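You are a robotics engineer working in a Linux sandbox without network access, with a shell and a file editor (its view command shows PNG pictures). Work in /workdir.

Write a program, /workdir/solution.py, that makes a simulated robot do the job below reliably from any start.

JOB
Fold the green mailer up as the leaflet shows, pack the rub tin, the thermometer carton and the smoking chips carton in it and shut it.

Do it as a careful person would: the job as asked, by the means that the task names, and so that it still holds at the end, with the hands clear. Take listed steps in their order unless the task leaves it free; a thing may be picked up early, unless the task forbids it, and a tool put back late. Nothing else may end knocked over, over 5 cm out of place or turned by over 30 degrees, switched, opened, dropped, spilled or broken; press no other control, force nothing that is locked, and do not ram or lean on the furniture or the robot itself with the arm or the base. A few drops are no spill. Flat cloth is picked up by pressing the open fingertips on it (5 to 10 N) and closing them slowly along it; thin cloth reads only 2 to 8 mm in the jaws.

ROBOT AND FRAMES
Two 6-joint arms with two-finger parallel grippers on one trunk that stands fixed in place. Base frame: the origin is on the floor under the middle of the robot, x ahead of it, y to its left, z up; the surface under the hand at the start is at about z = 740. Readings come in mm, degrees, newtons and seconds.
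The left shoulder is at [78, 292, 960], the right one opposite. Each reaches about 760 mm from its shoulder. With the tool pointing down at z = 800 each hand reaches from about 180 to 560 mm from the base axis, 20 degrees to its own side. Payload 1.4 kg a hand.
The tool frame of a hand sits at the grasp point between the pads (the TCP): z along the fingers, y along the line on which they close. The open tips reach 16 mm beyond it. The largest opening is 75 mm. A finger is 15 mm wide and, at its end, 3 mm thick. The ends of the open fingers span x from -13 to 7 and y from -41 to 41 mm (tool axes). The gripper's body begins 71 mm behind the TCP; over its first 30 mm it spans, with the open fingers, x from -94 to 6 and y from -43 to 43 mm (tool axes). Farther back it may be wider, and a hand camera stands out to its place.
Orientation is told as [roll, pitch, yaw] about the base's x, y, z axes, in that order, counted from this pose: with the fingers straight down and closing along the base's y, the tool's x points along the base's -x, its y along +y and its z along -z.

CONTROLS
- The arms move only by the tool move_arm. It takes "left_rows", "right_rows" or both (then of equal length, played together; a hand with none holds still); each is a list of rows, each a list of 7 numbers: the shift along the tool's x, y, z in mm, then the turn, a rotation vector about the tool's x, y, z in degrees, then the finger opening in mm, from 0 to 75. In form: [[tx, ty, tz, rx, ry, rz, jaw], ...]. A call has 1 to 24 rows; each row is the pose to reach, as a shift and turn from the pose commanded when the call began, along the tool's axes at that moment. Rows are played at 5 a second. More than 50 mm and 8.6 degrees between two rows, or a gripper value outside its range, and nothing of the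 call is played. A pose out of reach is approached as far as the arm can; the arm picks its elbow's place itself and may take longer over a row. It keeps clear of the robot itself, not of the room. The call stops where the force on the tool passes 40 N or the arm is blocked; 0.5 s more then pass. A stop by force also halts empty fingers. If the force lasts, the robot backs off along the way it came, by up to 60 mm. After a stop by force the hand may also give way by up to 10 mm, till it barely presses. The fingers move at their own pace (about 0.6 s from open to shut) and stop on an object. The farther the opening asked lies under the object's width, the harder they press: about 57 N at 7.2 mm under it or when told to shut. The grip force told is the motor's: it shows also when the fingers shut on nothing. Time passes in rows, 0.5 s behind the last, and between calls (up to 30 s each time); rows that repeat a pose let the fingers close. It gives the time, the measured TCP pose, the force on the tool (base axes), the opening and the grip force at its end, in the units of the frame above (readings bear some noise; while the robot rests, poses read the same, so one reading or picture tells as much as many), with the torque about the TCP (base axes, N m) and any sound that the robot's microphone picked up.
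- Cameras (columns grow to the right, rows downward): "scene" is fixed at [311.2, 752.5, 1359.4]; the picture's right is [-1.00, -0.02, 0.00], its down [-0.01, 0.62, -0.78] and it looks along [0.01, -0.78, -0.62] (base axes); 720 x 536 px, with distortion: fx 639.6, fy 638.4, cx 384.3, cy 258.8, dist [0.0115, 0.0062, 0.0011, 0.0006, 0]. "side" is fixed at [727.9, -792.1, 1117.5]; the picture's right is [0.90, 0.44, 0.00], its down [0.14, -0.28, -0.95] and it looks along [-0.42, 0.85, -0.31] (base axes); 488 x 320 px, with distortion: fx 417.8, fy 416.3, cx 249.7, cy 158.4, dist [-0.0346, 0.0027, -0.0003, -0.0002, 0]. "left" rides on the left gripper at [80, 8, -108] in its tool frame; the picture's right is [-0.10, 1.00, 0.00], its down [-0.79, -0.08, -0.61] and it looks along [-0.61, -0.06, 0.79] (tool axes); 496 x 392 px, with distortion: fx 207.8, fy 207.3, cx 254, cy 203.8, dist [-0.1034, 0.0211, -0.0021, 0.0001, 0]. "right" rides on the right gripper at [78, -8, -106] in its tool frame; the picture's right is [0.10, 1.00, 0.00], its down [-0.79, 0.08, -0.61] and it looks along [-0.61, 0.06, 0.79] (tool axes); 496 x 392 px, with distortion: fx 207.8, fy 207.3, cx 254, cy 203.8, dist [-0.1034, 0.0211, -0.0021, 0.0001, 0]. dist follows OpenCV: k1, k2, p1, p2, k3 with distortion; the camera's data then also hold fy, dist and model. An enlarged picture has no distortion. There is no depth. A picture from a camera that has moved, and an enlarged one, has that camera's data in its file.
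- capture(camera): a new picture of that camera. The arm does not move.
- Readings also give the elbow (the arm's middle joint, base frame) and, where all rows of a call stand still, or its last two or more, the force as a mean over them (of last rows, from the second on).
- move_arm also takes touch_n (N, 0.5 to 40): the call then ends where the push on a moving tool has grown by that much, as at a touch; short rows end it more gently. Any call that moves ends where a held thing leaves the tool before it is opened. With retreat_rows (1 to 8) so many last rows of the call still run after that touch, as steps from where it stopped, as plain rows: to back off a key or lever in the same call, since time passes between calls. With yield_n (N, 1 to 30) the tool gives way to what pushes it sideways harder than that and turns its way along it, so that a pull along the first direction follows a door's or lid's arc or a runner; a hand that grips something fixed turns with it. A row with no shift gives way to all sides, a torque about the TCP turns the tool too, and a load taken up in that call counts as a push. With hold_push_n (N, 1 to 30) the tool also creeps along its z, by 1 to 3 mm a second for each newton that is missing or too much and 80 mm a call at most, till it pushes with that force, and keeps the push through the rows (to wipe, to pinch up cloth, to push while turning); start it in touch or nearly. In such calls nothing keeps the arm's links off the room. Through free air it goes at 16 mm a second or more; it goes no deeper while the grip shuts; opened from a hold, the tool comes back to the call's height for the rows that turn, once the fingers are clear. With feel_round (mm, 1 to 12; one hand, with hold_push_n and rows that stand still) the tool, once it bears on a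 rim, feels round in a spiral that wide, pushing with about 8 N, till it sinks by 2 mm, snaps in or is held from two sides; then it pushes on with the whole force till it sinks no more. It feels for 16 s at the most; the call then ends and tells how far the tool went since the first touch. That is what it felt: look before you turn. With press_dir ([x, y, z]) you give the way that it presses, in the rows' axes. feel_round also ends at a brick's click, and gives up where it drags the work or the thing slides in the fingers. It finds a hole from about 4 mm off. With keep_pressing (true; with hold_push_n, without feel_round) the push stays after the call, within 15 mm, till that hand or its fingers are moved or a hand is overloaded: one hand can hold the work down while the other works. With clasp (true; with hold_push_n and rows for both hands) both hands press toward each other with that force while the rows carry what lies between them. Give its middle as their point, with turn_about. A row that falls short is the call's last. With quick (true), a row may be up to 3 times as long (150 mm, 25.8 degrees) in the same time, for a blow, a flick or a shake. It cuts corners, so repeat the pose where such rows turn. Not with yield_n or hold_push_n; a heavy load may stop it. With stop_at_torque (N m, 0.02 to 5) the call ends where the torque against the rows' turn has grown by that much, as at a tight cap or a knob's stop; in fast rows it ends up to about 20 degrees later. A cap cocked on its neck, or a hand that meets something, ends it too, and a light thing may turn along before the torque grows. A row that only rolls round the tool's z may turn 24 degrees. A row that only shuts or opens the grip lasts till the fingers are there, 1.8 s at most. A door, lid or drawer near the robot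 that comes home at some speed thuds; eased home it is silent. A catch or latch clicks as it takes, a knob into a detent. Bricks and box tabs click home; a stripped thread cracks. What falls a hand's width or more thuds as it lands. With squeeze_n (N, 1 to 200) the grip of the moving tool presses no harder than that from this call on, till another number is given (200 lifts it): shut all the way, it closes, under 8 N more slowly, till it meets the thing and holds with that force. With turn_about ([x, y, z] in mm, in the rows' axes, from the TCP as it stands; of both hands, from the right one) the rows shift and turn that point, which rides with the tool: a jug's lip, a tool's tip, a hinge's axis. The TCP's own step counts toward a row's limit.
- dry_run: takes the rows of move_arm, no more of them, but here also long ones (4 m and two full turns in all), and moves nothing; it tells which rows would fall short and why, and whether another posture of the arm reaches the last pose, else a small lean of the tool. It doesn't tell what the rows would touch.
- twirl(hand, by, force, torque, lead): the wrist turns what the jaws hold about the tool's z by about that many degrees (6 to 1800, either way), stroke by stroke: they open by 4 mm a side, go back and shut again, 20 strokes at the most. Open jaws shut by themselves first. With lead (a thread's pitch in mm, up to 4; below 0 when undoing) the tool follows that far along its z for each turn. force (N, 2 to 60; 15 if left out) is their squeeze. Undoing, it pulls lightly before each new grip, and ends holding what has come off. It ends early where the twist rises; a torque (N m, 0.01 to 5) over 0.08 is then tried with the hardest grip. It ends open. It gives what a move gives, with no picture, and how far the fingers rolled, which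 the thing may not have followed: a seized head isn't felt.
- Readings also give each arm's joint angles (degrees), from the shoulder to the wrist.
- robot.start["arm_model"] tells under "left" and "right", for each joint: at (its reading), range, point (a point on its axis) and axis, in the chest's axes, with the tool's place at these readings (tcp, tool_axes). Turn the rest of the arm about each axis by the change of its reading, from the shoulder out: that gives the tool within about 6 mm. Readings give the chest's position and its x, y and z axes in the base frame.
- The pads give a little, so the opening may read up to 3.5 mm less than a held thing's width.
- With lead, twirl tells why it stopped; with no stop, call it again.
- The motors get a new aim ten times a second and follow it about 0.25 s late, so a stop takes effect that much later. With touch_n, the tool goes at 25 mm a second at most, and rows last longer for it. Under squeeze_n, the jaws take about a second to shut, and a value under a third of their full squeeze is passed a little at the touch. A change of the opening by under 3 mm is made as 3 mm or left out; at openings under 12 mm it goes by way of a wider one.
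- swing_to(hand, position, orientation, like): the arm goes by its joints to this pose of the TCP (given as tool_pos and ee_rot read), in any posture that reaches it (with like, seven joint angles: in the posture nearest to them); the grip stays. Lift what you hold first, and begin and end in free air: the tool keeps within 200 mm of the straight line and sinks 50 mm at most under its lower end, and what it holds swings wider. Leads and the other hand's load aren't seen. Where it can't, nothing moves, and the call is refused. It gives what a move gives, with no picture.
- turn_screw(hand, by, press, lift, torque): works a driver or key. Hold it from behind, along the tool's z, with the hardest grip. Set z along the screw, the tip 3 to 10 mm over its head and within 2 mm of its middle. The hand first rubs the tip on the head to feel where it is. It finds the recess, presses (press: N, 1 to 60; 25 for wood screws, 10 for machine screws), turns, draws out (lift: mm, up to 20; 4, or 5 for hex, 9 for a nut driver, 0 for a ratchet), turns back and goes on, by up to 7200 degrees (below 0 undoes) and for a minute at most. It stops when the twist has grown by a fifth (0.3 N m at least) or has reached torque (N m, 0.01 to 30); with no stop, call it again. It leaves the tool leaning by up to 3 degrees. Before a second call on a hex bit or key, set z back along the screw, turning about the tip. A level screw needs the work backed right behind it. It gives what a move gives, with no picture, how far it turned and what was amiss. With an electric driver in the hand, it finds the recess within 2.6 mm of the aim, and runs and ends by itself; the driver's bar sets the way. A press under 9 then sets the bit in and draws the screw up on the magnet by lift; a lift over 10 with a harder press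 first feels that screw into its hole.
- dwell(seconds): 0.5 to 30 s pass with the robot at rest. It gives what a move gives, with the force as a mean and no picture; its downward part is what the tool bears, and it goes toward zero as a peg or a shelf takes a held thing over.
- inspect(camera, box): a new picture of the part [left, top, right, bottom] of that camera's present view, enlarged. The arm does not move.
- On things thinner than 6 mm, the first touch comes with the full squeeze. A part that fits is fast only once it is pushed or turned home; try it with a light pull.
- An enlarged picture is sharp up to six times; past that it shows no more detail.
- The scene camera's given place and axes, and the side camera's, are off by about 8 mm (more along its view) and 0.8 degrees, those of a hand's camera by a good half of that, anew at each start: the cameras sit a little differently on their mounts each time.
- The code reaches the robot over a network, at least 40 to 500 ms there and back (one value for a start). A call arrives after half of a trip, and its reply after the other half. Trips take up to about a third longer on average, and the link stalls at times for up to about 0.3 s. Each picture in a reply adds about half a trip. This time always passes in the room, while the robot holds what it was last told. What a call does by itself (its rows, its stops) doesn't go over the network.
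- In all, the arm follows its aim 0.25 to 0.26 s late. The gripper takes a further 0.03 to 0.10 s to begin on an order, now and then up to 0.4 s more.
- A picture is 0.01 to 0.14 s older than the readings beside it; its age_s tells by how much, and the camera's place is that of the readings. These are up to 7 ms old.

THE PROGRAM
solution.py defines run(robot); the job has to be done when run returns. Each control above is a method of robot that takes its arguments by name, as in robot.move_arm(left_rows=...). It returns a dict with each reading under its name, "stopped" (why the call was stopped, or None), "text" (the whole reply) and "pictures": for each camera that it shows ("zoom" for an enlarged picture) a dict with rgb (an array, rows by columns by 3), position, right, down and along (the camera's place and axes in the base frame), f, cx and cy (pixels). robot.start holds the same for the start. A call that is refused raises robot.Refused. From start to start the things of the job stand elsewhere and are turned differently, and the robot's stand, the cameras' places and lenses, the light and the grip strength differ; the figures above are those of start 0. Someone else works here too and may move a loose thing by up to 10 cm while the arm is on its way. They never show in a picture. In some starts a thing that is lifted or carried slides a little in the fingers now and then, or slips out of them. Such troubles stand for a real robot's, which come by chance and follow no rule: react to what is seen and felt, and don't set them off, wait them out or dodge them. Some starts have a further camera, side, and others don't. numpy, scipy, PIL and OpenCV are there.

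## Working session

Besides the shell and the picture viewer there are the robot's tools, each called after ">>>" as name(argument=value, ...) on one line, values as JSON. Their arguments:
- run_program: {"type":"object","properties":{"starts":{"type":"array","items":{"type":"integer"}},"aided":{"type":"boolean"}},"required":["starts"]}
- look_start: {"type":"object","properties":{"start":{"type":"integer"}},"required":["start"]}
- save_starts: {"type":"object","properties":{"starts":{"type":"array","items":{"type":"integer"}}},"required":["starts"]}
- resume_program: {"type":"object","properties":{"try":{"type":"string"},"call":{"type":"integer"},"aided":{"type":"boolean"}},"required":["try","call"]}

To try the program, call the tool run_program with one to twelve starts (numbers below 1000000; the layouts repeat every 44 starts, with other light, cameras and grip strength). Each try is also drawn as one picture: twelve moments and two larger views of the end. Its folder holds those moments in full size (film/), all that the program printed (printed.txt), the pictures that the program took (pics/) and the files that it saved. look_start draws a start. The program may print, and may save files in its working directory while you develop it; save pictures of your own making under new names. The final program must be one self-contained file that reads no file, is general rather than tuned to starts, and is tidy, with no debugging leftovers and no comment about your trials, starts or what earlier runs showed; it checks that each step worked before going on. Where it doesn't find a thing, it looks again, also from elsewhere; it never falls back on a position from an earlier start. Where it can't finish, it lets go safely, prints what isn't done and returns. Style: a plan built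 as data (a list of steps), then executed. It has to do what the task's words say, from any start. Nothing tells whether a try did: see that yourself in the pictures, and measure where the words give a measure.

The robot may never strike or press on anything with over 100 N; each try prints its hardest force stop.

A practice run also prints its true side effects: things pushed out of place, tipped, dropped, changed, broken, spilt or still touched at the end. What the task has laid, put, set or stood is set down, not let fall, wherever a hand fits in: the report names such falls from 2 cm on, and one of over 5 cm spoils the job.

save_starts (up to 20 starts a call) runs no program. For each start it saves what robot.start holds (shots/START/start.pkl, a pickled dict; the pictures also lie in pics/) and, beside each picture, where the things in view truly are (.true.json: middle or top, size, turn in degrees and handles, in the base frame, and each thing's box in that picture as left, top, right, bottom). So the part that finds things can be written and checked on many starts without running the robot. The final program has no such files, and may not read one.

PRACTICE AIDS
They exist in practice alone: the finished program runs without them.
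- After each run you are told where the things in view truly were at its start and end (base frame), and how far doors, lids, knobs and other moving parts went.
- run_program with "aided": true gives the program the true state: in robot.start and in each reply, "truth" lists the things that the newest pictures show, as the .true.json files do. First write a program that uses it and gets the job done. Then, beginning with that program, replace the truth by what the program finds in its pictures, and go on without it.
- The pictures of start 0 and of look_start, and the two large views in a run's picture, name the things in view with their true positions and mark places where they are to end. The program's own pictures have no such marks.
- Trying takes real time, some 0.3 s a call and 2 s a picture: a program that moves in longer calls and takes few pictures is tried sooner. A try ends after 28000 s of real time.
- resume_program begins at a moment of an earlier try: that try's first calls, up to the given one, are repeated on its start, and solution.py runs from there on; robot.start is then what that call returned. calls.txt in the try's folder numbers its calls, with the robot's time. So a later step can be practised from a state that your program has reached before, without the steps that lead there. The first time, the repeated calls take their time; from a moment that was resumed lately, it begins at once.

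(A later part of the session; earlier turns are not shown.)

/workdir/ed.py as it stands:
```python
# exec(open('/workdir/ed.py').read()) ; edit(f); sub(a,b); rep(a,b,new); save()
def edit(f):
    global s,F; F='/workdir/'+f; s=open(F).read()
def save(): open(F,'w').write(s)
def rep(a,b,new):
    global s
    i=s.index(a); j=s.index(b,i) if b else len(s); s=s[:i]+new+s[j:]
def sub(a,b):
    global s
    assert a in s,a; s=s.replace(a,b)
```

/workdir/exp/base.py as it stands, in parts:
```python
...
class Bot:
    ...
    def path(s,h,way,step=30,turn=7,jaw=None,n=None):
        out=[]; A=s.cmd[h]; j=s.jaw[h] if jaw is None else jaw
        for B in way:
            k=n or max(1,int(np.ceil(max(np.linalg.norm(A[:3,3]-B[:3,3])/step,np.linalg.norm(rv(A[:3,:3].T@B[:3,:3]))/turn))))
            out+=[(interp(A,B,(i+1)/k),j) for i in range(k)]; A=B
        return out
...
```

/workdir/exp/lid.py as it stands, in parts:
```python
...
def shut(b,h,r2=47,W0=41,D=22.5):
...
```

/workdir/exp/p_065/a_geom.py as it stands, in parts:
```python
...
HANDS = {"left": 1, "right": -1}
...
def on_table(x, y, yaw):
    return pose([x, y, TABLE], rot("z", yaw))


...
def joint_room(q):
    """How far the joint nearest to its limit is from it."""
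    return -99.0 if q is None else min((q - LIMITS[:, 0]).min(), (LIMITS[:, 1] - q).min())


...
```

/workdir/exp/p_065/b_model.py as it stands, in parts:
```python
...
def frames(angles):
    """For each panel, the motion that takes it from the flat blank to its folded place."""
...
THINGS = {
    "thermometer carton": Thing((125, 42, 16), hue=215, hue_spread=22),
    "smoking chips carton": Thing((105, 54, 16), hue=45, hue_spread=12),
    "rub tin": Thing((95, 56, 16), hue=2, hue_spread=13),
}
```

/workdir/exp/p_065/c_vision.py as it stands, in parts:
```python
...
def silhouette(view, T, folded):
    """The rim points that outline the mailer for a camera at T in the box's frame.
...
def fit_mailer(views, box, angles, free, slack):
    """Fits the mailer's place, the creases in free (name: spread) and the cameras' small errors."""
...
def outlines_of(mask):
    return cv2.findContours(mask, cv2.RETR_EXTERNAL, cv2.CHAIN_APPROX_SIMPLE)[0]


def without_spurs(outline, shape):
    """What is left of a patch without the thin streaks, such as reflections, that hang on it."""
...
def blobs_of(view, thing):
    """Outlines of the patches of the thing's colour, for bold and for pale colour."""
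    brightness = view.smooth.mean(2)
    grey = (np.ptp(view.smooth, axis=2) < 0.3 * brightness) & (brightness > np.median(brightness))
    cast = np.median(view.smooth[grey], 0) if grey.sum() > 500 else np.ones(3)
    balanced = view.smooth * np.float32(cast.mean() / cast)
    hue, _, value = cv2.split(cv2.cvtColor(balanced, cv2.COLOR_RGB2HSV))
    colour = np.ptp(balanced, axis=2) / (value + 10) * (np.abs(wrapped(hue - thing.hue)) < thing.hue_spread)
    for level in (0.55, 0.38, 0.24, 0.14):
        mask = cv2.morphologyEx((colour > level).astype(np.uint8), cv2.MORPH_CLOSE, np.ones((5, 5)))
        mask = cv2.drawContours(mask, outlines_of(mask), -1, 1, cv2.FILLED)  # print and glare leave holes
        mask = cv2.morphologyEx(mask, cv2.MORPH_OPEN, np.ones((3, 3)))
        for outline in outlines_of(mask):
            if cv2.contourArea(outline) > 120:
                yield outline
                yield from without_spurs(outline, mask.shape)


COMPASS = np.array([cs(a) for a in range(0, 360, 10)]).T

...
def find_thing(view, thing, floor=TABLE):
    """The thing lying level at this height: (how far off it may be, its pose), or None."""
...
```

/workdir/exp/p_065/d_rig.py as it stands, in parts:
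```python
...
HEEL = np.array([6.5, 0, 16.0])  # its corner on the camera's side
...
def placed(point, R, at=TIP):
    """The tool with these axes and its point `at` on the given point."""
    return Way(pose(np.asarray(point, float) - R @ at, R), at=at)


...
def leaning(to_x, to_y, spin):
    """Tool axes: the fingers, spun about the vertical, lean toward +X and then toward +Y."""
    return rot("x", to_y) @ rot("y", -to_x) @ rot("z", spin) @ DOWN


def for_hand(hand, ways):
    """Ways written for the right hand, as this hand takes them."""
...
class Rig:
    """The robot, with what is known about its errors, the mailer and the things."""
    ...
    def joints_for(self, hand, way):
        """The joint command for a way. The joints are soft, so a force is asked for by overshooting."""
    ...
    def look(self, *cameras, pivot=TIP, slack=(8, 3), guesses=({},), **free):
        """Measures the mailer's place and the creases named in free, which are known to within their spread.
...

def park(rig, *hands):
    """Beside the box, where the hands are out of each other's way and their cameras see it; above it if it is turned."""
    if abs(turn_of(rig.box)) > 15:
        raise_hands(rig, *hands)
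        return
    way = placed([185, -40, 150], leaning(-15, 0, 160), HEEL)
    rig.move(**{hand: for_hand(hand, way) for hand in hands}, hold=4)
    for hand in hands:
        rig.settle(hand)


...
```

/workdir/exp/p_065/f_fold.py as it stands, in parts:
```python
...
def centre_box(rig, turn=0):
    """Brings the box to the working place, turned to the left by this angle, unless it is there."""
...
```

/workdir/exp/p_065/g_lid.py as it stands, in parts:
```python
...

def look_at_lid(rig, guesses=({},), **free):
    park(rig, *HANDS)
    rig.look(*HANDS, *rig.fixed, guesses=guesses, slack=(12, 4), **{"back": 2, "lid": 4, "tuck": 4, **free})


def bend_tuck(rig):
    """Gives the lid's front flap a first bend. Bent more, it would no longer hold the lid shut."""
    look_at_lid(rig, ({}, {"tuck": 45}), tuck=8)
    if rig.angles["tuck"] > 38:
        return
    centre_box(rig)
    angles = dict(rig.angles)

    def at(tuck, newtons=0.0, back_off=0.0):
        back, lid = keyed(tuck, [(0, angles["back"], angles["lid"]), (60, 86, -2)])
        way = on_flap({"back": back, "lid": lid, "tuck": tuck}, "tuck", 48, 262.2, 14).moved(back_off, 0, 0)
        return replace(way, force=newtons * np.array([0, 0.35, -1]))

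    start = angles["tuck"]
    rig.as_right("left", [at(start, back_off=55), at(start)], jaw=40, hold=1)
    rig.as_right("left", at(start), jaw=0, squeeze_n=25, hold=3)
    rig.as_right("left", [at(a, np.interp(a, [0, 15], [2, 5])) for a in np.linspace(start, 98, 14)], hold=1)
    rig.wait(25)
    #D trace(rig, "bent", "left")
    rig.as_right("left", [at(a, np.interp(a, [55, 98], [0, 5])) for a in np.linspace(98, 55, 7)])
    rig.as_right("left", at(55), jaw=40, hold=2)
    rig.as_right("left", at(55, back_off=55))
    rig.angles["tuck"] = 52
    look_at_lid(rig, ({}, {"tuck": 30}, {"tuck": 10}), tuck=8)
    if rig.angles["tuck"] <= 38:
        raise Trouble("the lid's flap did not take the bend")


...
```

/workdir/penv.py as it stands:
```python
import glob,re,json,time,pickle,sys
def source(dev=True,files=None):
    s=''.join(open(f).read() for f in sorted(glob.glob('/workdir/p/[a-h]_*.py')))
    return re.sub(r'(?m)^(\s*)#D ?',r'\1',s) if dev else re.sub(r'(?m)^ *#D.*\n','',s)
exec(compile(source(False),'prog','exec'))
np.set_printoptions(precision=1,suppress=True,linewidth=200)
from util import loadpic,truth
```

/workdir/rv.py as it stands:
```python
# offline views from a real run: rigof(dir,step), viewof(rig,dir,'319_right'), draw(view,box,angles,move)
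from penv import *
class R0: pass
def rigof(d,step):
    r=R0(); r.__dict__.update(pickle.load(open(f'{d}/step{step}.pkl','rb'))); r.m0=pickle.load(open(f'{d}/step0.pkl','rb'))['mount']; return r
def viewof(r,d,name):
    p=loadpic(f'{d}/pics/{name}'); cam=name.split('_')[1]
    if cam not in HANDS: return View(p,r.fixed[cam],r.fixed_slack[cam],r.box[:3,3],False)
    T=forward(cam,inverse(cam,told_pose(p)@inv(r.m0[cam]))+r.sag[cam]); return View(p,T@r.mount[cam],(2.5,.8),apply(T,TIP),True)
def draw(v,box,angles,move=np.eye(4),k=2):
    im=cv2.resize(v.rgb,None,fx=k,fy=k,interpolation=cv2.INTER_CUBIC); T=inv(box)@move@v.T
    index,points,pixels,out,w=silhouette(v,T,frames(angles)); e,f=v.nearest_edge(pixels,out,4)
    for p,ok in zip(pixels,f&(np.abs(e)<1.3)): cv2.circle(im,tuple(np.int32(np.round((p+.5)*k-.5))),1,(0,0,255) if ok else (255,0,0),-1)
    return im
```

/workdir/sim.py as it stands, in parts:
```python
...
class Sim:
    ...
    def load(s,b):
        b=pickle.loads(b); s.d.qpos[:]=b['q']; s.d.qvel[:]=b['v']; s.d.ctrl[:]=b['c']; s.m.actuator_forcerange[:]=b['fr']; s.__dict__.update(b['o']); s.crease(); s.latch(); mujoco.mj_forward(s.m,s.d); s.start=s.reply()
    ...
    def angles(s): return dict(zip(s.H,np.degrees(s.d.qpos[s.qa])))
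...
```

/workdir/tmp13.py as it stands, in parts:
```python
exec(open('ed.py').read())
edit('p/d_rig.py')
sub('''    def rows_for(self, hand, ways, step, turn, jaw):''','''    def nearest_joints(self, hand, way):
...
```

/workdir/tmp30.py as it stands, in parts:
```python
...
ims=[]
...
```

View /workdir/runs/065_start39/film.png

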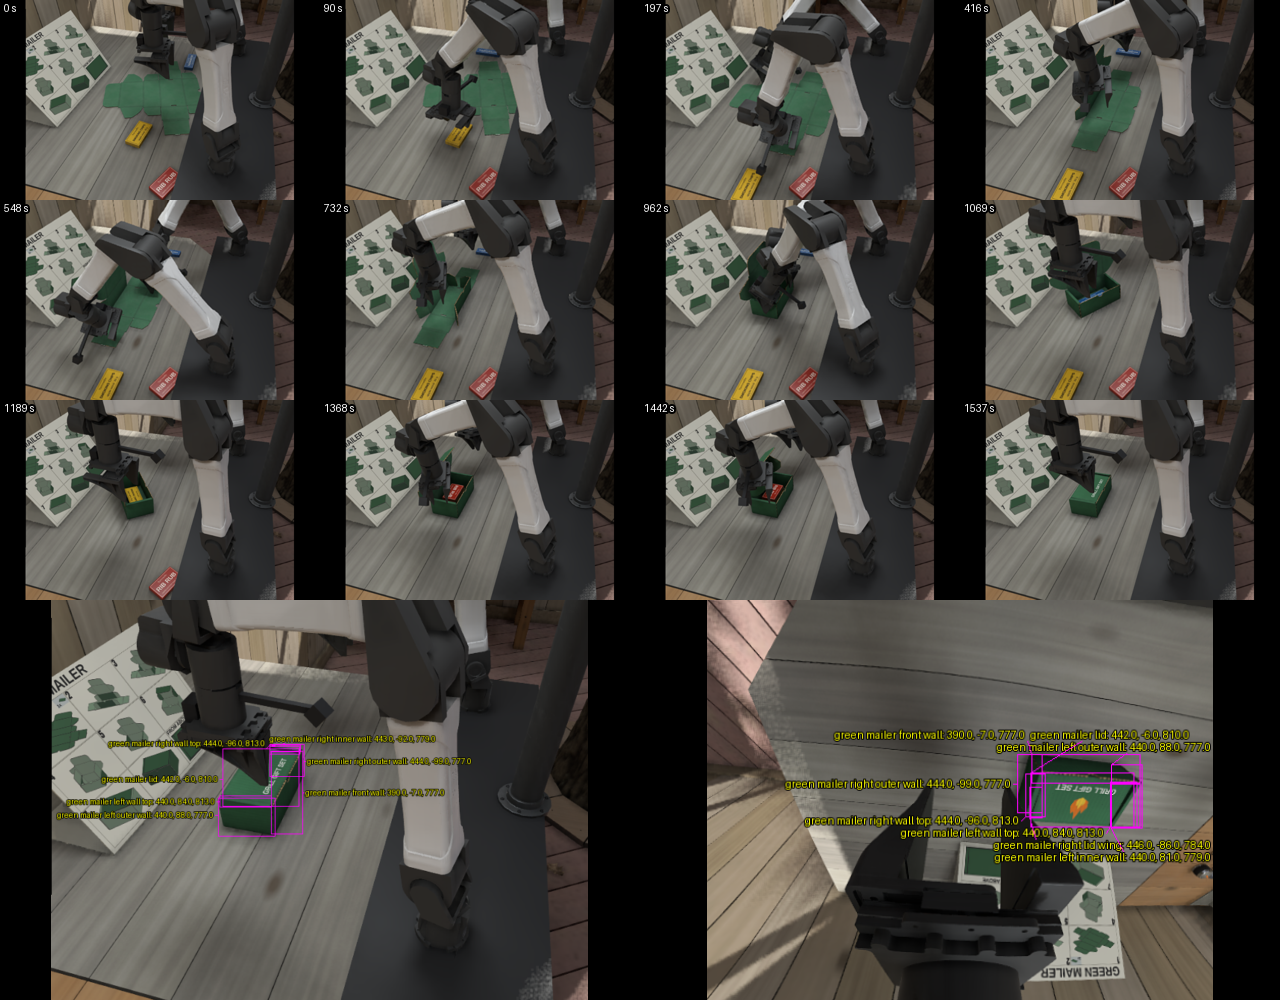

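```bash
cd /workdir && awk '/^## 22 /,/^## 24 /' runs/065_start24/log.txt | cut -c1-165; grep -B4 -A8 "near smo None" runs/065_start11/log.txt | cut -c1-150 | head -30; grep -n "^## " runs/065_start11/log.txt | cut -c1-60 | sed -n 18,22p
```

```text
## 22 bend the lid's flap t=1164.2 {}
  look lrss 1246/10 e 1,0,-1 d 2,0,2 0,-1,0 -3,1,0 -3,1,-1 bw=87 l=4!-1 tf=-6!-1 {}
  tilted left 2 -48,27,170
  bent l -50,28,173 e -2,1,3 F -1,-1,7 w3 {tilt=4 tf=95 l=2 rub=432,5,786,-89,4}
  tilted left 2 -48,27,170
  look lrss 1242/15 e 1,-1,-1 d 2,1,1 0,-1,0 -3,1,-1 -3,1,0 bw=87 l=3!-1 tf=28!54 {y=-1 tilt=0 tf=54 l=-1 rub=431,3,783,-89,0}
  TROUBLE the lid's flap did not take the bend {}
  tilted left 2 -194,-41,271
## 22r bend the lid's flap t=1228.2 {}
  look lrss 1292/28 e 0,-1,-1 d 2,1,1 1,-1,0 -4,1,-1 -3,1,-1 bw=87 l=3!-1 tf=28!54 {}
  bent l -54,26,139 e -6,-1,-31 F 0,-1,1 w0 {x=431 y=-25 yaw=-91 l=0 smo=433,-21,767,-91,0 rub=432,-19,783,-92,0}
  look lrss 1343/2 e 1,-1,-1 d 2,1,2 0,-1,0 -3,0,-1 -2,1,0 bw=88 l=3!-1 tf=31!45 {x=436 y=-21 yaw=-94 tf=45 l=-1 smo=439,-18,767,-94,0 rub=438,-16,783,-94,0}
  TROUBLE the lid's flap did not take the bend {}
  tilted left 2 -208,-66,273
## 22rr bend the lid's flap t=1290.1 {}
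  look lrss 1301/22 e 1,-2,-1 d 2,0,1 0,0,0 -3,0,-1 -3,1,0 bw=88 l=2 tf=38!45 {}
## 23 start the lid's wings t=1292.4 {}
  look lrss 1336/22 e 1,-2,-1 d 2,0,0 0,0,-1 -2,0,0 -2,1,0 bw=88 l=2 tf=37!45 llw=-4 rlw=-3 {}
  look lrss 1254/33 e 1,-1,-1 d 1,0,1 0,0,0 -2,1,0 -2,1,-1 bw=87 l=3!-1 tf=32!45 fw=90 {y=-4 yaw=-90 smo=437,-1,767,-91,0 rub=436,1,783,-91,0}
  bent l -83,14,126 e -2,-1,0 F -1,1,0 w3 r 81,16,125 e 0,1,-1 F 0,-1,0 w3 {x=441 y=-6 llw=90 rlw=91 smo=443,-2,767,-90,0 rub=441,0,783,-90,0}
  look lrss 1119/9 e 0,-2,-1 d 1,0,1 1,-1,0 -2,0,-1 -3,0,0 bw=88 l=3 tf=32!45 llw=42 rlw=49 {x=439 llw=45 rlw=46}
## 24 fold the lid's wings t=1345.7 {}
  look lrss 1221/8 e 7,-9,-2 d 1,0,-1 0,1,0 -1,-1,-2 -1,0,0 bw=88 l=4!-0 tf=-4 fw=92 {y=12 yaw=-88 the=426,13,751,92,0}
  look lrss 1562/60 e 6,-8,-1 d 2,-1,1 -1,1,0 -1,-2,-1 -1,3,1 bw=89 l=3 tf=-3 fw=90 {x=416 yaw=-52 the=420,16,751,129,0}
  near smo 6.0 15,-4,1 {}
  drag 5/4 0 2 l -371,89,25 e -6,-1,7 F 0,0,0 w0 {smo=254,355,748,92,0}
  near smo None None {}
  near smo None None {}
  things smo 14,-1,-1 {}
  near smo 2.6 12,-7,-2 {}
  gripped l -365,78,6 e 0,2,2 F 0,1,0 w53 {}
  held None 10 {smo=252,355,788,91,0}
  detour 320,260 320,260 0 1
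  look lr 566/79 e 9,-9,-1 d -1,-1,-1 0,1,1 bw=88 l=4!-0 {smo=309,100,839,-52,7}
  held 2,1,-1 10 {smo=403,3,834,-52,7}
  down l -6,1,33 e 1,-2,7 F 0,0,4 w53 {y=10 smo=413,11,769,-53,7}
119:## 17 straighten the back wall t=782.3 {y=8}
121:## 18 pack the thermometer carton t=783.8 {}
132:## 19 pack the smoking chips carton t=854.7 {}
149:## 20 pack the rub tin t=969.9 {}
159:## 21 turn the box back t=1009.5 {}
```

```bash
cd /workdir && sed -n '/^def carried_by/,/^def search_mailer/p' p/c_vision.py; awk '$2>=1215 && $2<=1232' runs/065_start24/calls.txt; grep -h -A3 "bent l .*tf=9" runs/06[345]*/log.txt | grep "look" | sed 's/.* bw=/bw=/; s/{.*tf=/ true /; s/ [lr].*}//' | tr '\n' ';'
```

```text
def carried_by(name):
    return [] if name is None else [name] + carried_by(PANELS[name].parent)


_rims = [along_outline(np.array(panel.outline, float), 3.0) for panel in PANELS.values()]
RIM_POINTS, RIM_NORMALS = (np.vstack(part) for part in zip(*_rims))
RIM_PANELS = np.concatenate([[name] * len(rim[0]) for name, rim in zip(PANELS, _rims)])
MOVED_BY = {hinge: np.array([hinge in carried_by(name) for name in RIM_PANELS]) for hinge in PANELS}


def meets_card(eye, points, folded):
    """Whether the rays from the eye through the points meet a panel."""
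    met = np.zeros(len(points), bool)
    for name, F in folded.items():
        start, way = apply(inv(F), eye), (points - eye) @ F[:3, :3]
        depth = (3.0 * (start[2] > 1.5) - start[2]) / np.where(np.abs(way[:, 2]) < 1e-6, 1e-6, way[:, 2])
        corners = np.array(PANELS[name].outline, float)
        sides = np.roll(corners, -1, 0) - corners
        offset = (start[:2] + way[:, :2] * depth[:, None])[:, None] - corners
        met |= (depth > 0) & (sides[:, 0] * offset[..., 1] - sides[:, 1] * offset[..., 0] >= 0).all(1)
    return met


def silhouette(view, T, folded):
    """The rim points that outline the mailer for a camera at T in the box's frame.

    Gives their numbers, places, pixels, outward normals in the picture and weights.
    """
    F = np.array([folded[name] for name in RIM_PANELS])
    R, eye = F[:, :3, :3], T[:3, 3]
    above = ((eye - F[:, :3, 3]) * R[:, :, 2]).sum(1) - 1.5
    points = np.einsum("nij,nj->ni", R, np.c_[RIM_POINTS, 3.0 * (above > 0)]) + F[:, :3, 3]
    normals = np.einsum("nij,nj->ni", R[:, :, :2], RIM_NORMALS)
    tangents = np.cross(R[:, :, 2], normals)
    aside = np.cross(tangents, points - eye)
    aside *= (np.sign((aside * normals).sum(1)) / (np.linalg.norm(aside, axis=1) + 1e-9))[:, None]
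    local, pixels = apply(inv(T), points), view.project(points, T)
    distance = np.linalg.norm(local, axis=1)
    index = np.flatnonzero((local[:, 2] > np.maximum(15, np.hypot(*local.T[:2]) / 1.7))
                           & view.within(pixels) & (np.abs(above) > 0.1 * distance))
    for beyond in (1.5, 4):
        step = aside[index] * (beyond * distance[index] / view.focal[0])[:, None]
        index = index[~meets_card(eye, points[index] + step, folded)]
    points, pixels = points[index], pixels[index]
    run = view.project(points + tangents[index], T) - pixels
    scale = np.linalg.norm(run, axis=1) + 1e-9
    out = np.c_[run[:, 1], -run[:, 0]] / scale[:, None]
    out *= np.sign((out * (view.project(points + aside[index], T) - pixels)).sum(1))[:, None]
    return index, points, pixels, out, np.clip(scale, 0.2, 1.5)


@dataclass
class Fit:
    box: np.ndarray
    angles: dict
    camera_moves: list
    matched: int  # rim points that lie on an edge of green
    missed: int  # rim points that do not, though a hand's camera has them in plain view

    @property
    def score(self):
        return self.matched - self.missed

    @property
    def sound(self):
        return self.matched > 80 and self.matched > 1.5 * self.missed


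def fit_mailer(views, box, angles, free, slack):
    """Fits the mailer's place, the creases in free (name: spread) and the cameras' small errors."""
    first_camera = 3 + len(free)
    spread = np.r_[slack[0], slack[0], slack[1], list(free.values()),
                   [s for view in views for s in np.repeat(view.slack, 3)]]
    x = np.zeros(len(spread))

    def unpack():
        now = {**angles, **{name: angles.get(name, 0) + x[3 + i] for i, name in enumerate(free)}}
        moves = [twist(move) for move in x[first_camera:].reshape(-1, 6)]
        moves = [shifted(turned(D[:3, :3], view.pivot), D[:3, 3]) for D, view in zip(moves, views)]
        return box @ twist([x[0], x[1], 0, 0, 0, x[2]]), now, moves

    for scale in np.repeat([20, 12, 6, 3, 1.5, 0.8], 3):
        B, now, moves = unpack()
        folded = frames(now)
        normal, slope, matched, missed = np.diag(spread ** -2.0), -x / spread ** 2, 0, 0
        for i, (view, move) in enumerate(zip(views, moves)):
            T = inv(B) @ move @ view.T
            index, points, pixels, out, weight = silhouette(view, T, folded)
            if len(index) < 5:
                continue
            error, found = view.nearest_edge(pixels, out, int(2.5 * scale + 2))
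            matched += (found & (np.abs(error) < 1.3)).sum()
            if view.from_hand:
                hidden = sample(view.dark, pixels - 3 * out) + sample(view.dark, pixels + 3 * out) > 0
                missed += (~hidden & ~(found & (np.abs(error) < 3))).sum()
            gain = np.stack([((view.project(points + 0.1 * e, T) - pixels) * out).sum(1) / 0.1
                             for e in np.eye(3)], 1)
            J = np.zeros((len(index), len(x)))
            J[:, :2], J[:, 2] = gain[:, :2], np.radians(np.cross(points, gain)[:, 2])
            for column, name in enumerate(free, 3):
                panel = PANELS[name]
                F = folded[panel.parent]
                axis = F[:3, :3] @ [panel.outward[1], -panel.outward[0], 0]
                lever = points - apply(F, np.r_[panel.hinge, 1.5])
                J[:, column] = MOVED_BY[name][index] * np.radians(np.cross(lever, gain) @ axis)
            gain = gain @ B[:3, :3].T
            column = first_camera + 6 * i
            J[:, column:column + 6] = -np.c_[gain, np.radians(np.cross(apply(B, points) - view.pivot, gain))]
            weight = found * weight / (1 + (error / scale) ** 2) ** 2 / max(scale, 1.6) ** 2
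            normal += J.T @ (J * weight[:, None])
            slope += J.T @ (weight * error)
        x += np.linalg.solve(normal, slope)
    return Fit(*unpack(), int(matched), int(missed))


def search_mailer(views, box, angles, reach, turn):
709 1215.7 s move_arm
710 1215.9 s capture
711 1216.1 s capture
712 1216.3 s capture
713 1216.6 s capture
714 1220.7 s move_arm
715 1222.2 s move_arm
716 1223.8 s move_arm
717 1225.1 s move_arm
718 1226.6 s move_arm
719 1228.2 s move_arm
720 1230.5 s move_arm
721 1230.7 s capture
722 1230.9 s capture
723 1231.2 s capture
724 1231.4 s capture
bw=87;bw=87;bw=87;bw=87;bw=88;bw=87;bw=88;bw=87;bw=87;bw=87;bw=87;bw=93!89;bw=87;bw=91;
```

```bash
cd /workdir && grep -h -A3 "bent l .*tf=9" runs/06[345]*/log.txt | grep "look" | grep -o "tf=[-0-9!]*" | tr '\n' ' '; ls runs/065_start24/pics | grep "^7[01]" | grep png | tr '\n' ' '; cat > tmp35.py <<'E'
from rv import *
from PIL import Image
import glob,os
d='runs/065_start24'; r=rigof(d,'22r')
names=[os.path.basename(f)[:-4] for f in sorted(glob.glob(d+'/pics/7*.png')) if 709<=int(os.path.basename(f)[:3])<=714][:4]
V=[viewof(r,d,n) for n in names]; ims=[]
for g in (52,65,30):
    f=fit_mailer(V,r.box,{**r.angles,'tuck':g},dict(back=2,lid=4,tuck=8),(12,4)); print(g,f.matched,f.missed,{k:round(f.angles[k]) for k in ('back','lid','tuck')})
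f=fit_mailer(V,r.box,{**r.angles,'tuck':54},dict(back=2,lid=4,tuck=.1),(12,4)); print(f.matched,f.missed,f.angles)
for v,m in zip(V,f.camera_moves): ims.append(cv2.resize(draw(v,f.box,f.angles,m),(900,680)))
Image.fromarray(np.vstack([np.hstack(ims[:2]),np.hstack(ims[2:])])).save('g.png')
E
python3 tmp35.py
```

```text
tf=52 tf=54 tf=52 tf=49 tf=51 tf=49 tf=44!54 tf=54 tf=45!54 tf=48!54 tf=54 tf=50 tf=52 tf=50 tf=49!53 tf=53 tf=28!54 tf=54 tf=52 tf=53 tf=49!53 tf=53 tf=45!52 tf=52 703_left.png 704_right.png 706_left.png 716_left.png 52 0 0 {'back': 87, 'lid': 3, 'tuck': 52}
65 0 0 {'back': 87, 'lid': 3, 'tuck': 65}
30 0 0 {'back': 87, 'lid': 3, 'tuck': 30}
0 0 {'back': np.float64(87.44223242978306), 'lid': np.float64(3.2877463590974663), 'right_wing': np.float64(-5.2747529601014636), 'tuck': np.float64(54.0), 'front': np.float64(88.70404530553162), 'left_back_ear': np.float64(86.61687782234182), 'right_back_ear': np.float64(86.32077300153516), 'left_wing': np.float64(-5.7055449656657), 'right_front_ear': np.float64(84.97386042268587), 'left_front_ear': np.float64(85.95606722687455), 'right_outer': 90, 'right_ridge': 82, 'right_inner': 98, 'left_outer': 90, 'left_ridge': 82, 'left_inner': 98}Traceback (most recent call last):
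  File "/workdir/tmp35.py", line 11, in <module>
    Image.fromarray(np.vstack([np.hstack(ims[:2]),np.hstack(ims[2:])])).save('g.png')
                               ~~~~~~~~~^^^^^^^^^
    return _nx.concatenate(arrs, 1, dtype=dtype, casting=casting)
           ~~~~~~~~~~~~~~~^^^^^^^^^^^^^^^^^^^^^^^^^^^^^^^^^^^^^^^
ValueError: need at least one array to concatenate
```

View /workdir/g.png

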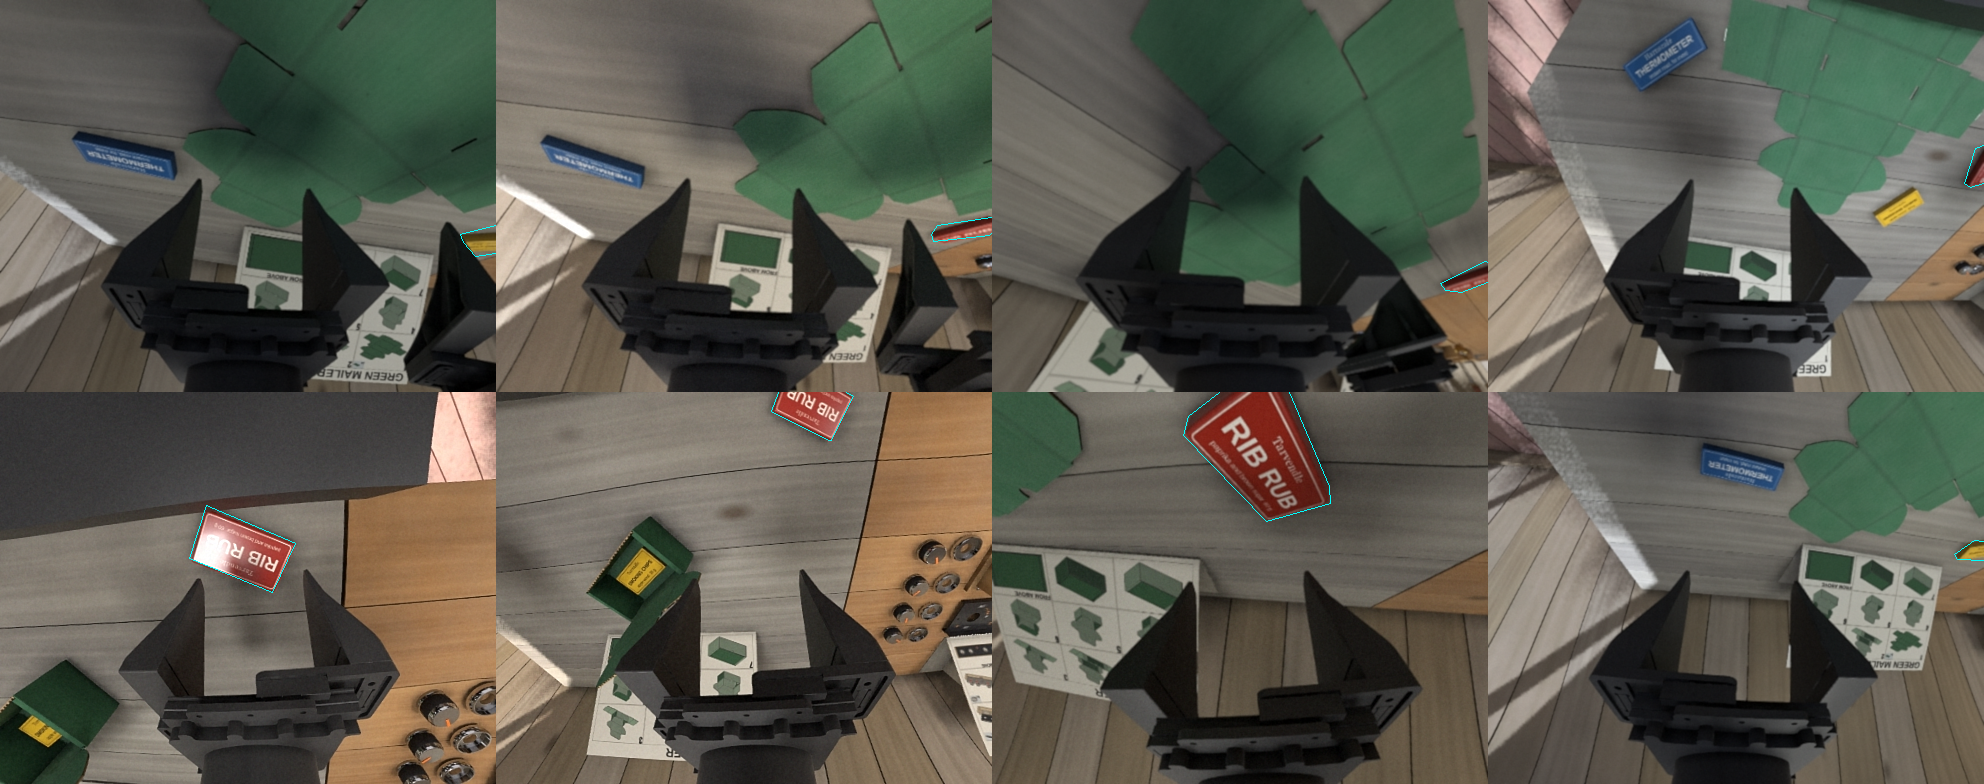

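```bash
cd /workdir && python3 -c "
import json;print(list(json.load(open('runs/065_start24/pics/716_left.json')).keys()))"; cat >> rv.py <<'E'
def pics_at(d,t0,t1):
    import glob,os
    caps=[float(l.split()[1]) for l in open(d+'/calls.txt') if l.split()[-1]=='capture']
    fs=sorted((os.path.basename(f)[:-4] for f in glob.glob(d+'/pics/*.png')),key=lambda n:int(n.split('_')[0]))
    fs=[f for f in fs if not f.startswith('000')]
    assert len(fs)==len(caps),(len(fs),len(caps))
    return [f for f,t in zip(fs,caps) if t0<=t<=t1]
E
sed -i 's/^names=.*/names=pics_at(d,1215,1217); print(names)/' tmp35.py; python3 tmp35.py | cut -c1-200
```

```text
['position', 'right', 'down', 'along', 'f', 'cx', 'cy', 'fy', 'dist', 'model', 'age_s']
['752_left', '753_right', '754_scene', '755_side']
52 1229 15 {'back': 88, 'lid': 3, 'tuck': 51}
65 1228 15 {'back': 88, 'lid': 3, 'tuck': 64}
30 1200 15 {'back': 87, 'lid': 4, 'tuck': 30}
1237 15 {'back': np.float64(87.56654265461252), 'lid': np.float64(3.033734950350777), 'right_wing': np.float64(-5.2747529601014636), 'tuck': np.float64(53.99988399682428), 'front': np.float64(88.70404
```

View /workdir/g.png

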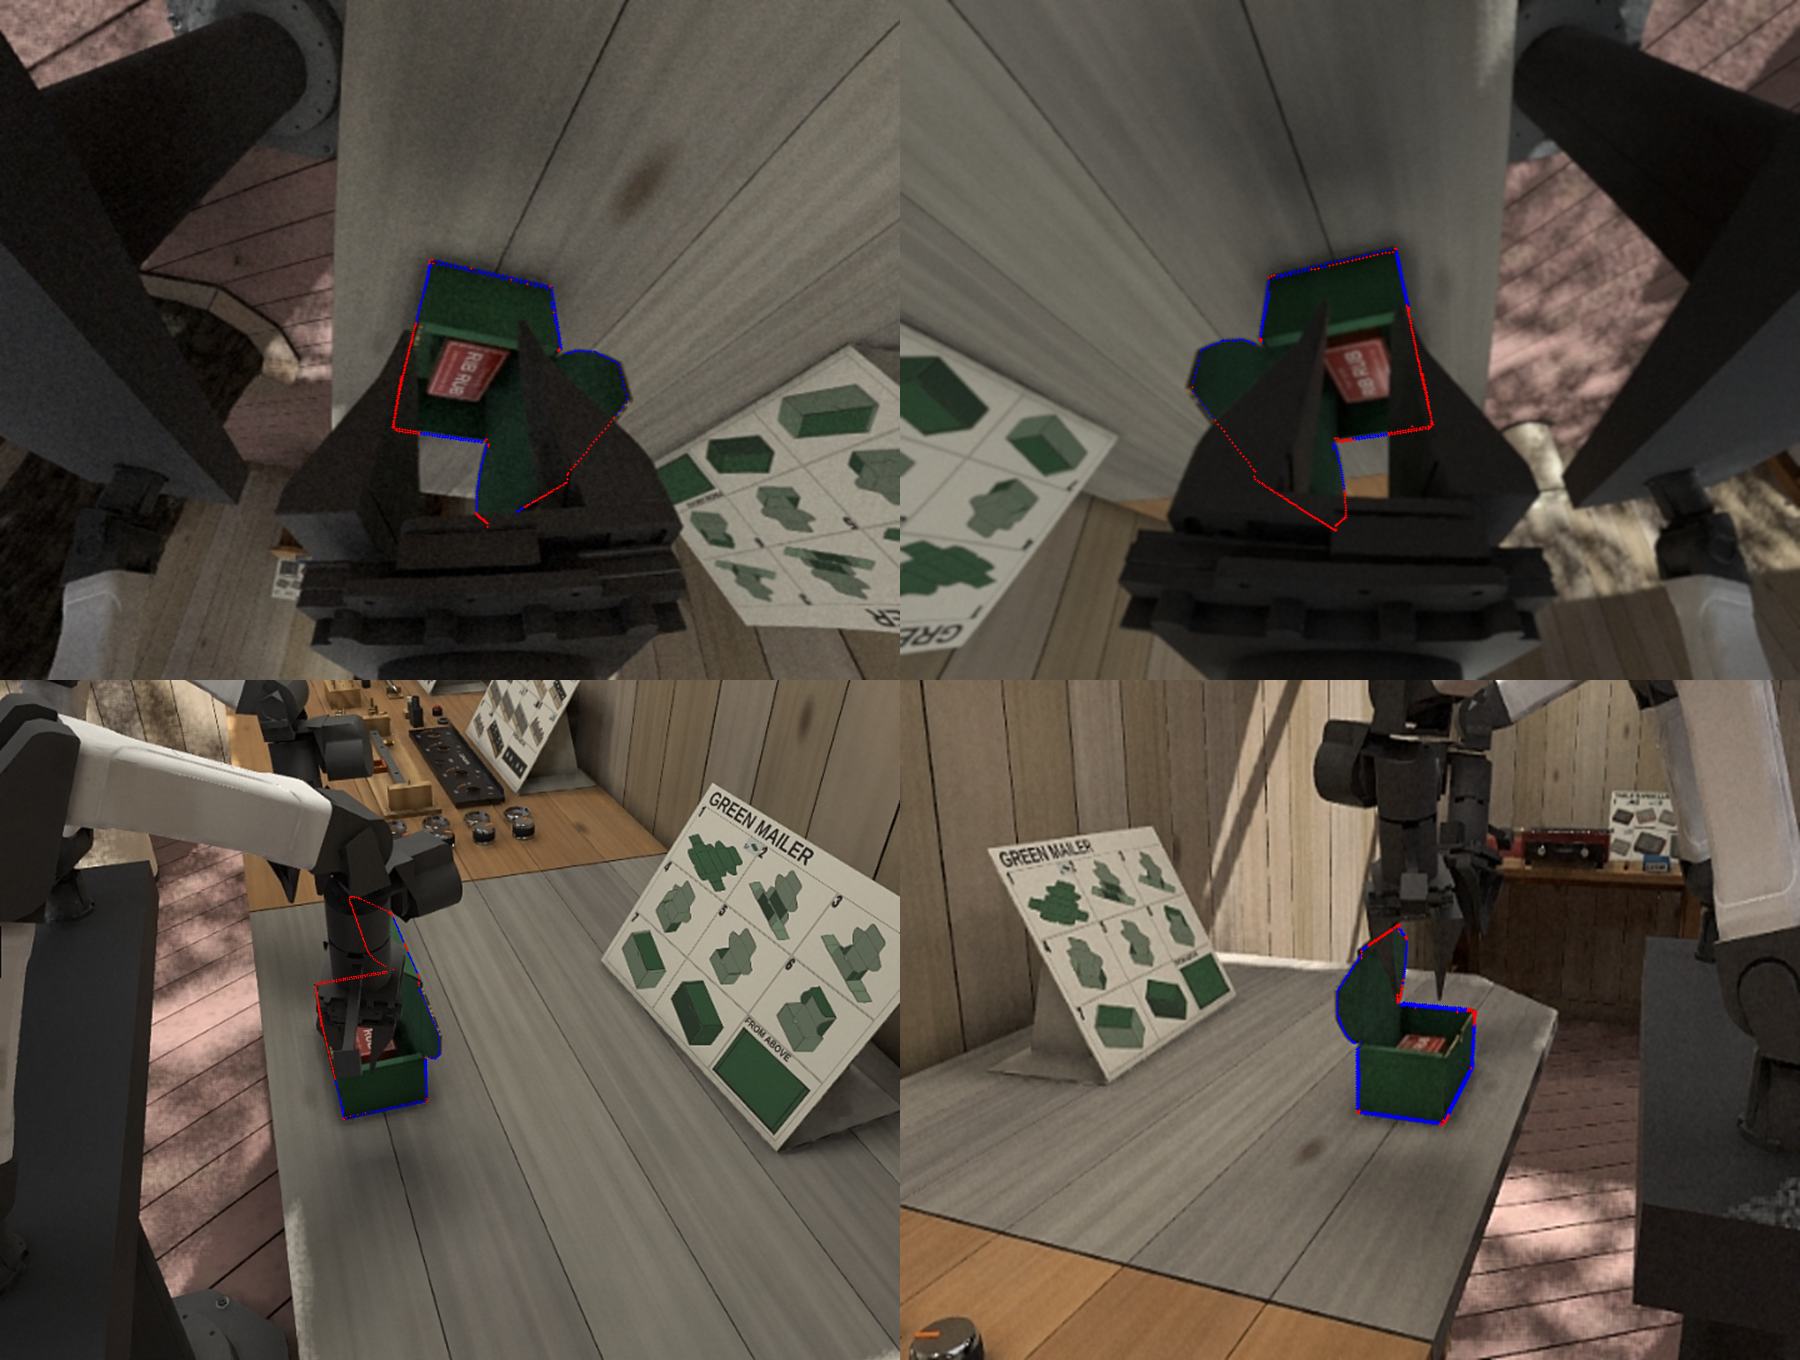

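```bash
cd /workdir && cat > tmp36.py <<'E'
from rv import *
from PIL import Image
d='runs/065_start11'; r=rigof(d,19); names=[n for n in pics_at(d,885,935) if 'left' in n]; print(names); ims=[]
for n in names[-6:]:
    view=viewof(r,d,n); thing=THINGS['smoking chips carton']; im=view.rgb.copy()
    for o in blobs_of(view,thing):
        if cv2.contourArea(o)>1500: cv2.drawContours(im,[o],0,(0,255,255),1)
    ims.append(im); f=find_thing(view,thing); print(n,f and (round(f[0],1),f[1][:2,3]))
while len(ims)<6: ims.append(0*ims[0])
Image.fromarray(np.vstack([np.hstack(ims[:3]),np.hstack(ims[3:])])).save('g.png')
E
python3 tmp36.py
```

```text
['605_left', '610_left', '623_left', '625_left', '627_left', '632_left']
605_left (np.float64(4.8), array([314.6, 384.2]))
610_left (np.float64(6.0), array([315.2, 385.1]))
623_left None
625_left None
627_left None
632_left (np.float64(2.7), array([265.1, 347.5]))
```

View /workdir/g.png

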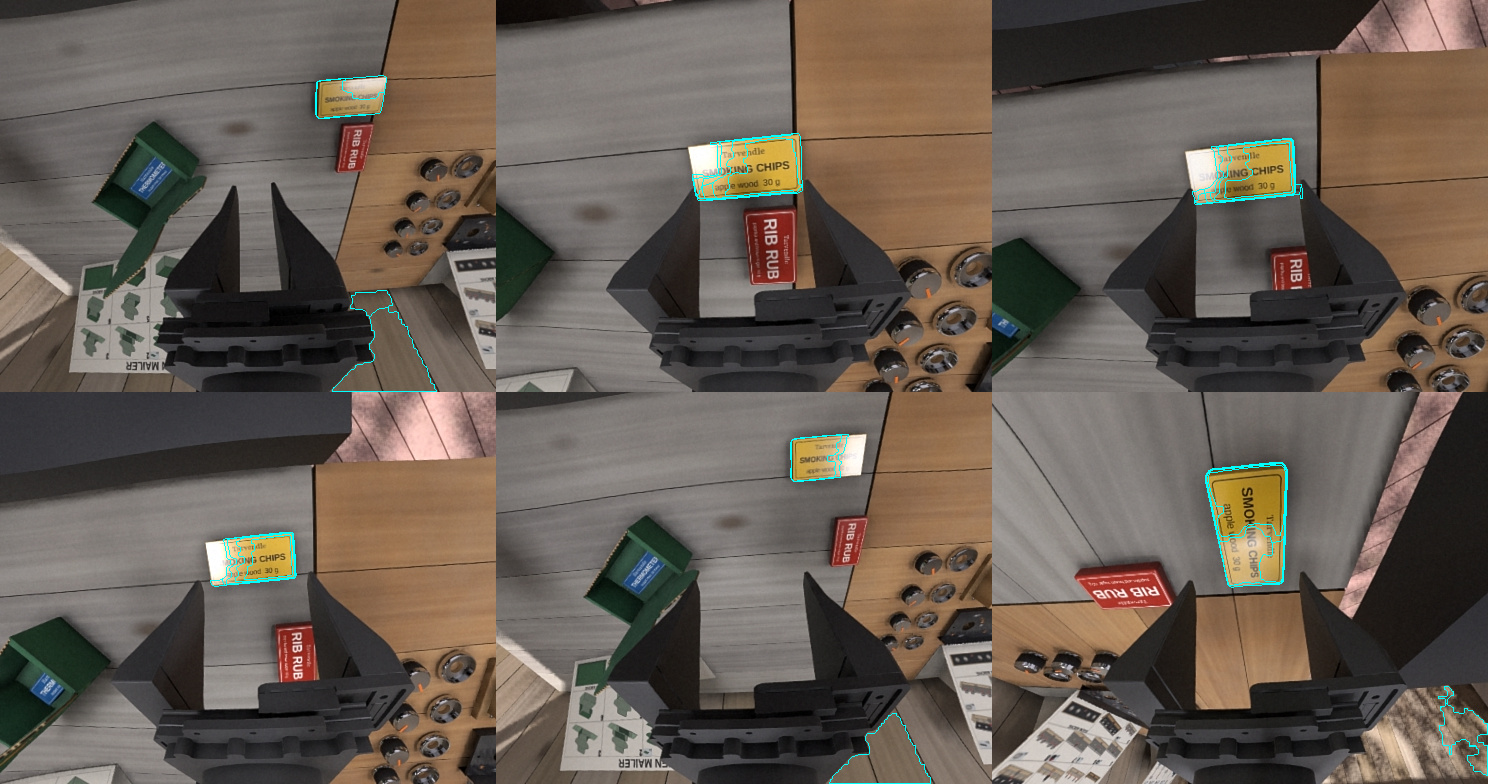

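```bash
cd /workdir && python3 - <<'E'
exec(open('/workdir/ed.py').read())
edit('p/c_vision.py')
rep('''    for level in (0.55, 0.38, 0.24, 0.14):''','COMPASS =','''    masks = [colour > level for level in (0.55, 0.38, 0.24, 0.14)]
    for mask in masks + [masks[-1] | (value > 205)]:
        mask = cv2.morphologyEx(np.uint8(mask), cv2.MORPH_CLOSE, np.ones((5, 5)))
        mask = cv2.drawContours(mask, outlines_of(mask), -1, 1, cv2.FILLED)
        for outline in outlines_of(cv2.morphologyEx(mask, cv2.MORPH_OPEN, np.ones((3, 3)))):
            x, y, width, height = cv2.boundingRect(outline)
            if 120 < cv2.contourArea(outline) < 4 * masks[-1][y:y + height, x:x + width].sum():
                yield outline
                yield from without_spurs(outline, mask.shape)


''')
sub('for bold and for pale colour."""','for bold colour, for pale colour and for colour with glare."""')
save()
edit('p/d_rig.py')
sub("def park(rig, *hands):","def park(rig, *hands, up=0):")
sub("way = placed([185, -40, 150], leaning(-15, 0, 160), HEEL)","way = placed([185, -40, 150 + up], leaning(-15, 0, 160), HEEL)")
save()
edit('p/g_lid.py')
rep('def look_at_lid','''    centre_box(rig)
    angles = dict(rig.angles)

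    def at(tuck''','''def look_at_lid(rig, guesses=({},), up=0, **free):
    park(rig, *HANDS, up=up)
    rig.look(*HANDS, *rig.fixed, guesses=guesses, slack=(12, 4), **{"back": 2, "lid": 4, **free})


def tuck_is_bent(rig):
    """Looks from higher up, since parked fingers hide the lid's flap."""
    look_at_lid(rig, [{"tuck": angle} for angle in (0, 25, 52)], up=130, tuck=8)
    return rig.angles["tuck"] > 38


def bend_tuck(rig):
    """Gives the lid's front flap a first bend. Bent more, it would no longer hold the lid shut."""
    if tuck_is_bent(rig):
        return
    look_at_lid(rig)
''')
sub('''    rig.angles["tuck"] = 52
    look_at_lid(rig, ({}, {"tuck": 30}, {"tuck": 10}), tuck=8)
    if rig.angles["tuck"] <= 38:
''','''    if not tuck_is_bent(rig):
''')
save()
E
python3 tmp36.py; cat > tmp37.py <<'E'
from rv import *
r=rigof('runs/065_start24',22); rig=Rig.__new__(Rig); rig.__dict__.update(r.__dict__)
for x,y in ((410,0),(430,0),(450,0),(470,20),(470,-20)):
  for yaw in (-100,-90,-80):
    rig.box=on_table(x,y,yaw); print(x,y,yaw,[[int(joint_room(rig.joints_for(h,for_hand(h,placed([185,-40,150+up],leaning(-15,0,160),HEEL))))) for up in (0,100,130)] for h in HANDS])
from PIL import Image
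rig.box=r.box; ims=[]; d='runs/065_start24'
for up in (0,100,130):
    v=viewof(r,d,'752_left'); T=for_hand('left',placed([185,-40,150+up],leaning(-15,0,160),HEEL)).T@r.mount['left']; im=v.rgb.copy()
    for a,c in ((0,(255,0,0)),(25,(255,255,0)),(52,(0,255,255))):
        _,_,px,_,_=silhouette(v,T,frames({**r.angles,'tuck':a}))
        for p in px: cv2.circle(im,tuple(np.int32(p)),0,c,-1)
    ims.append(im)
Image.fromarray(np.hstack(ims)).save('g.png')
E
python3 tmp37.py
```

```text
['605_left', '610_left', '623_left', '625_left', '627_left', '632_left']
605_left (np.float64(4.8), array([314.6, 384.2]))
610_left (np.float64(4.7), array([312.5, 382.9]))
623_left None
625_left (np.float64(4.3), array([263.3, 350.2]))
627_left (np.float64(4.3), array([265.2, 351.1]))
632_left (np.float64(2.7), array([265.1, 347.5]))
410 0 -100 [[22, 0, -8], [37, 14, 7]]
410 0 -90 [[28, 6, -1], [32, 9, 2]]
410 0 -80 [[33, 10, 3], [26, 3, -4]]
430 0 -100 [[20, -2, -11], [36, 13, 6]]
430 0 -90 [[26, 4, -3], [30, 8, 0]]
430 0 -80 [[32, 9, 2], [24, 0, -8]]
450 0 -100 [[17, -6, -17], [34, 12, 4]]
450 0 -90 [[24, 2, -6], [28, 5, -2]]
450 0 -80 [[30, 8, 0], [21, -2, -14]]
470 20 -100 [[14, -11, -99], [33, 10, 2]]
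470 20 -90 [[22, 0, -9], [26, 2, -6]]
470 20 -80 [[28, 6, -1], [18, -10, -99]]
470 -20 -100 [[14, -13, -99], [32, 9, 2]]
470 -20 -90 [[22, 0, -10], [26, 2, -6]]
470 -20 -80 [[29, 6, -1], [18, -7, -99]]
```

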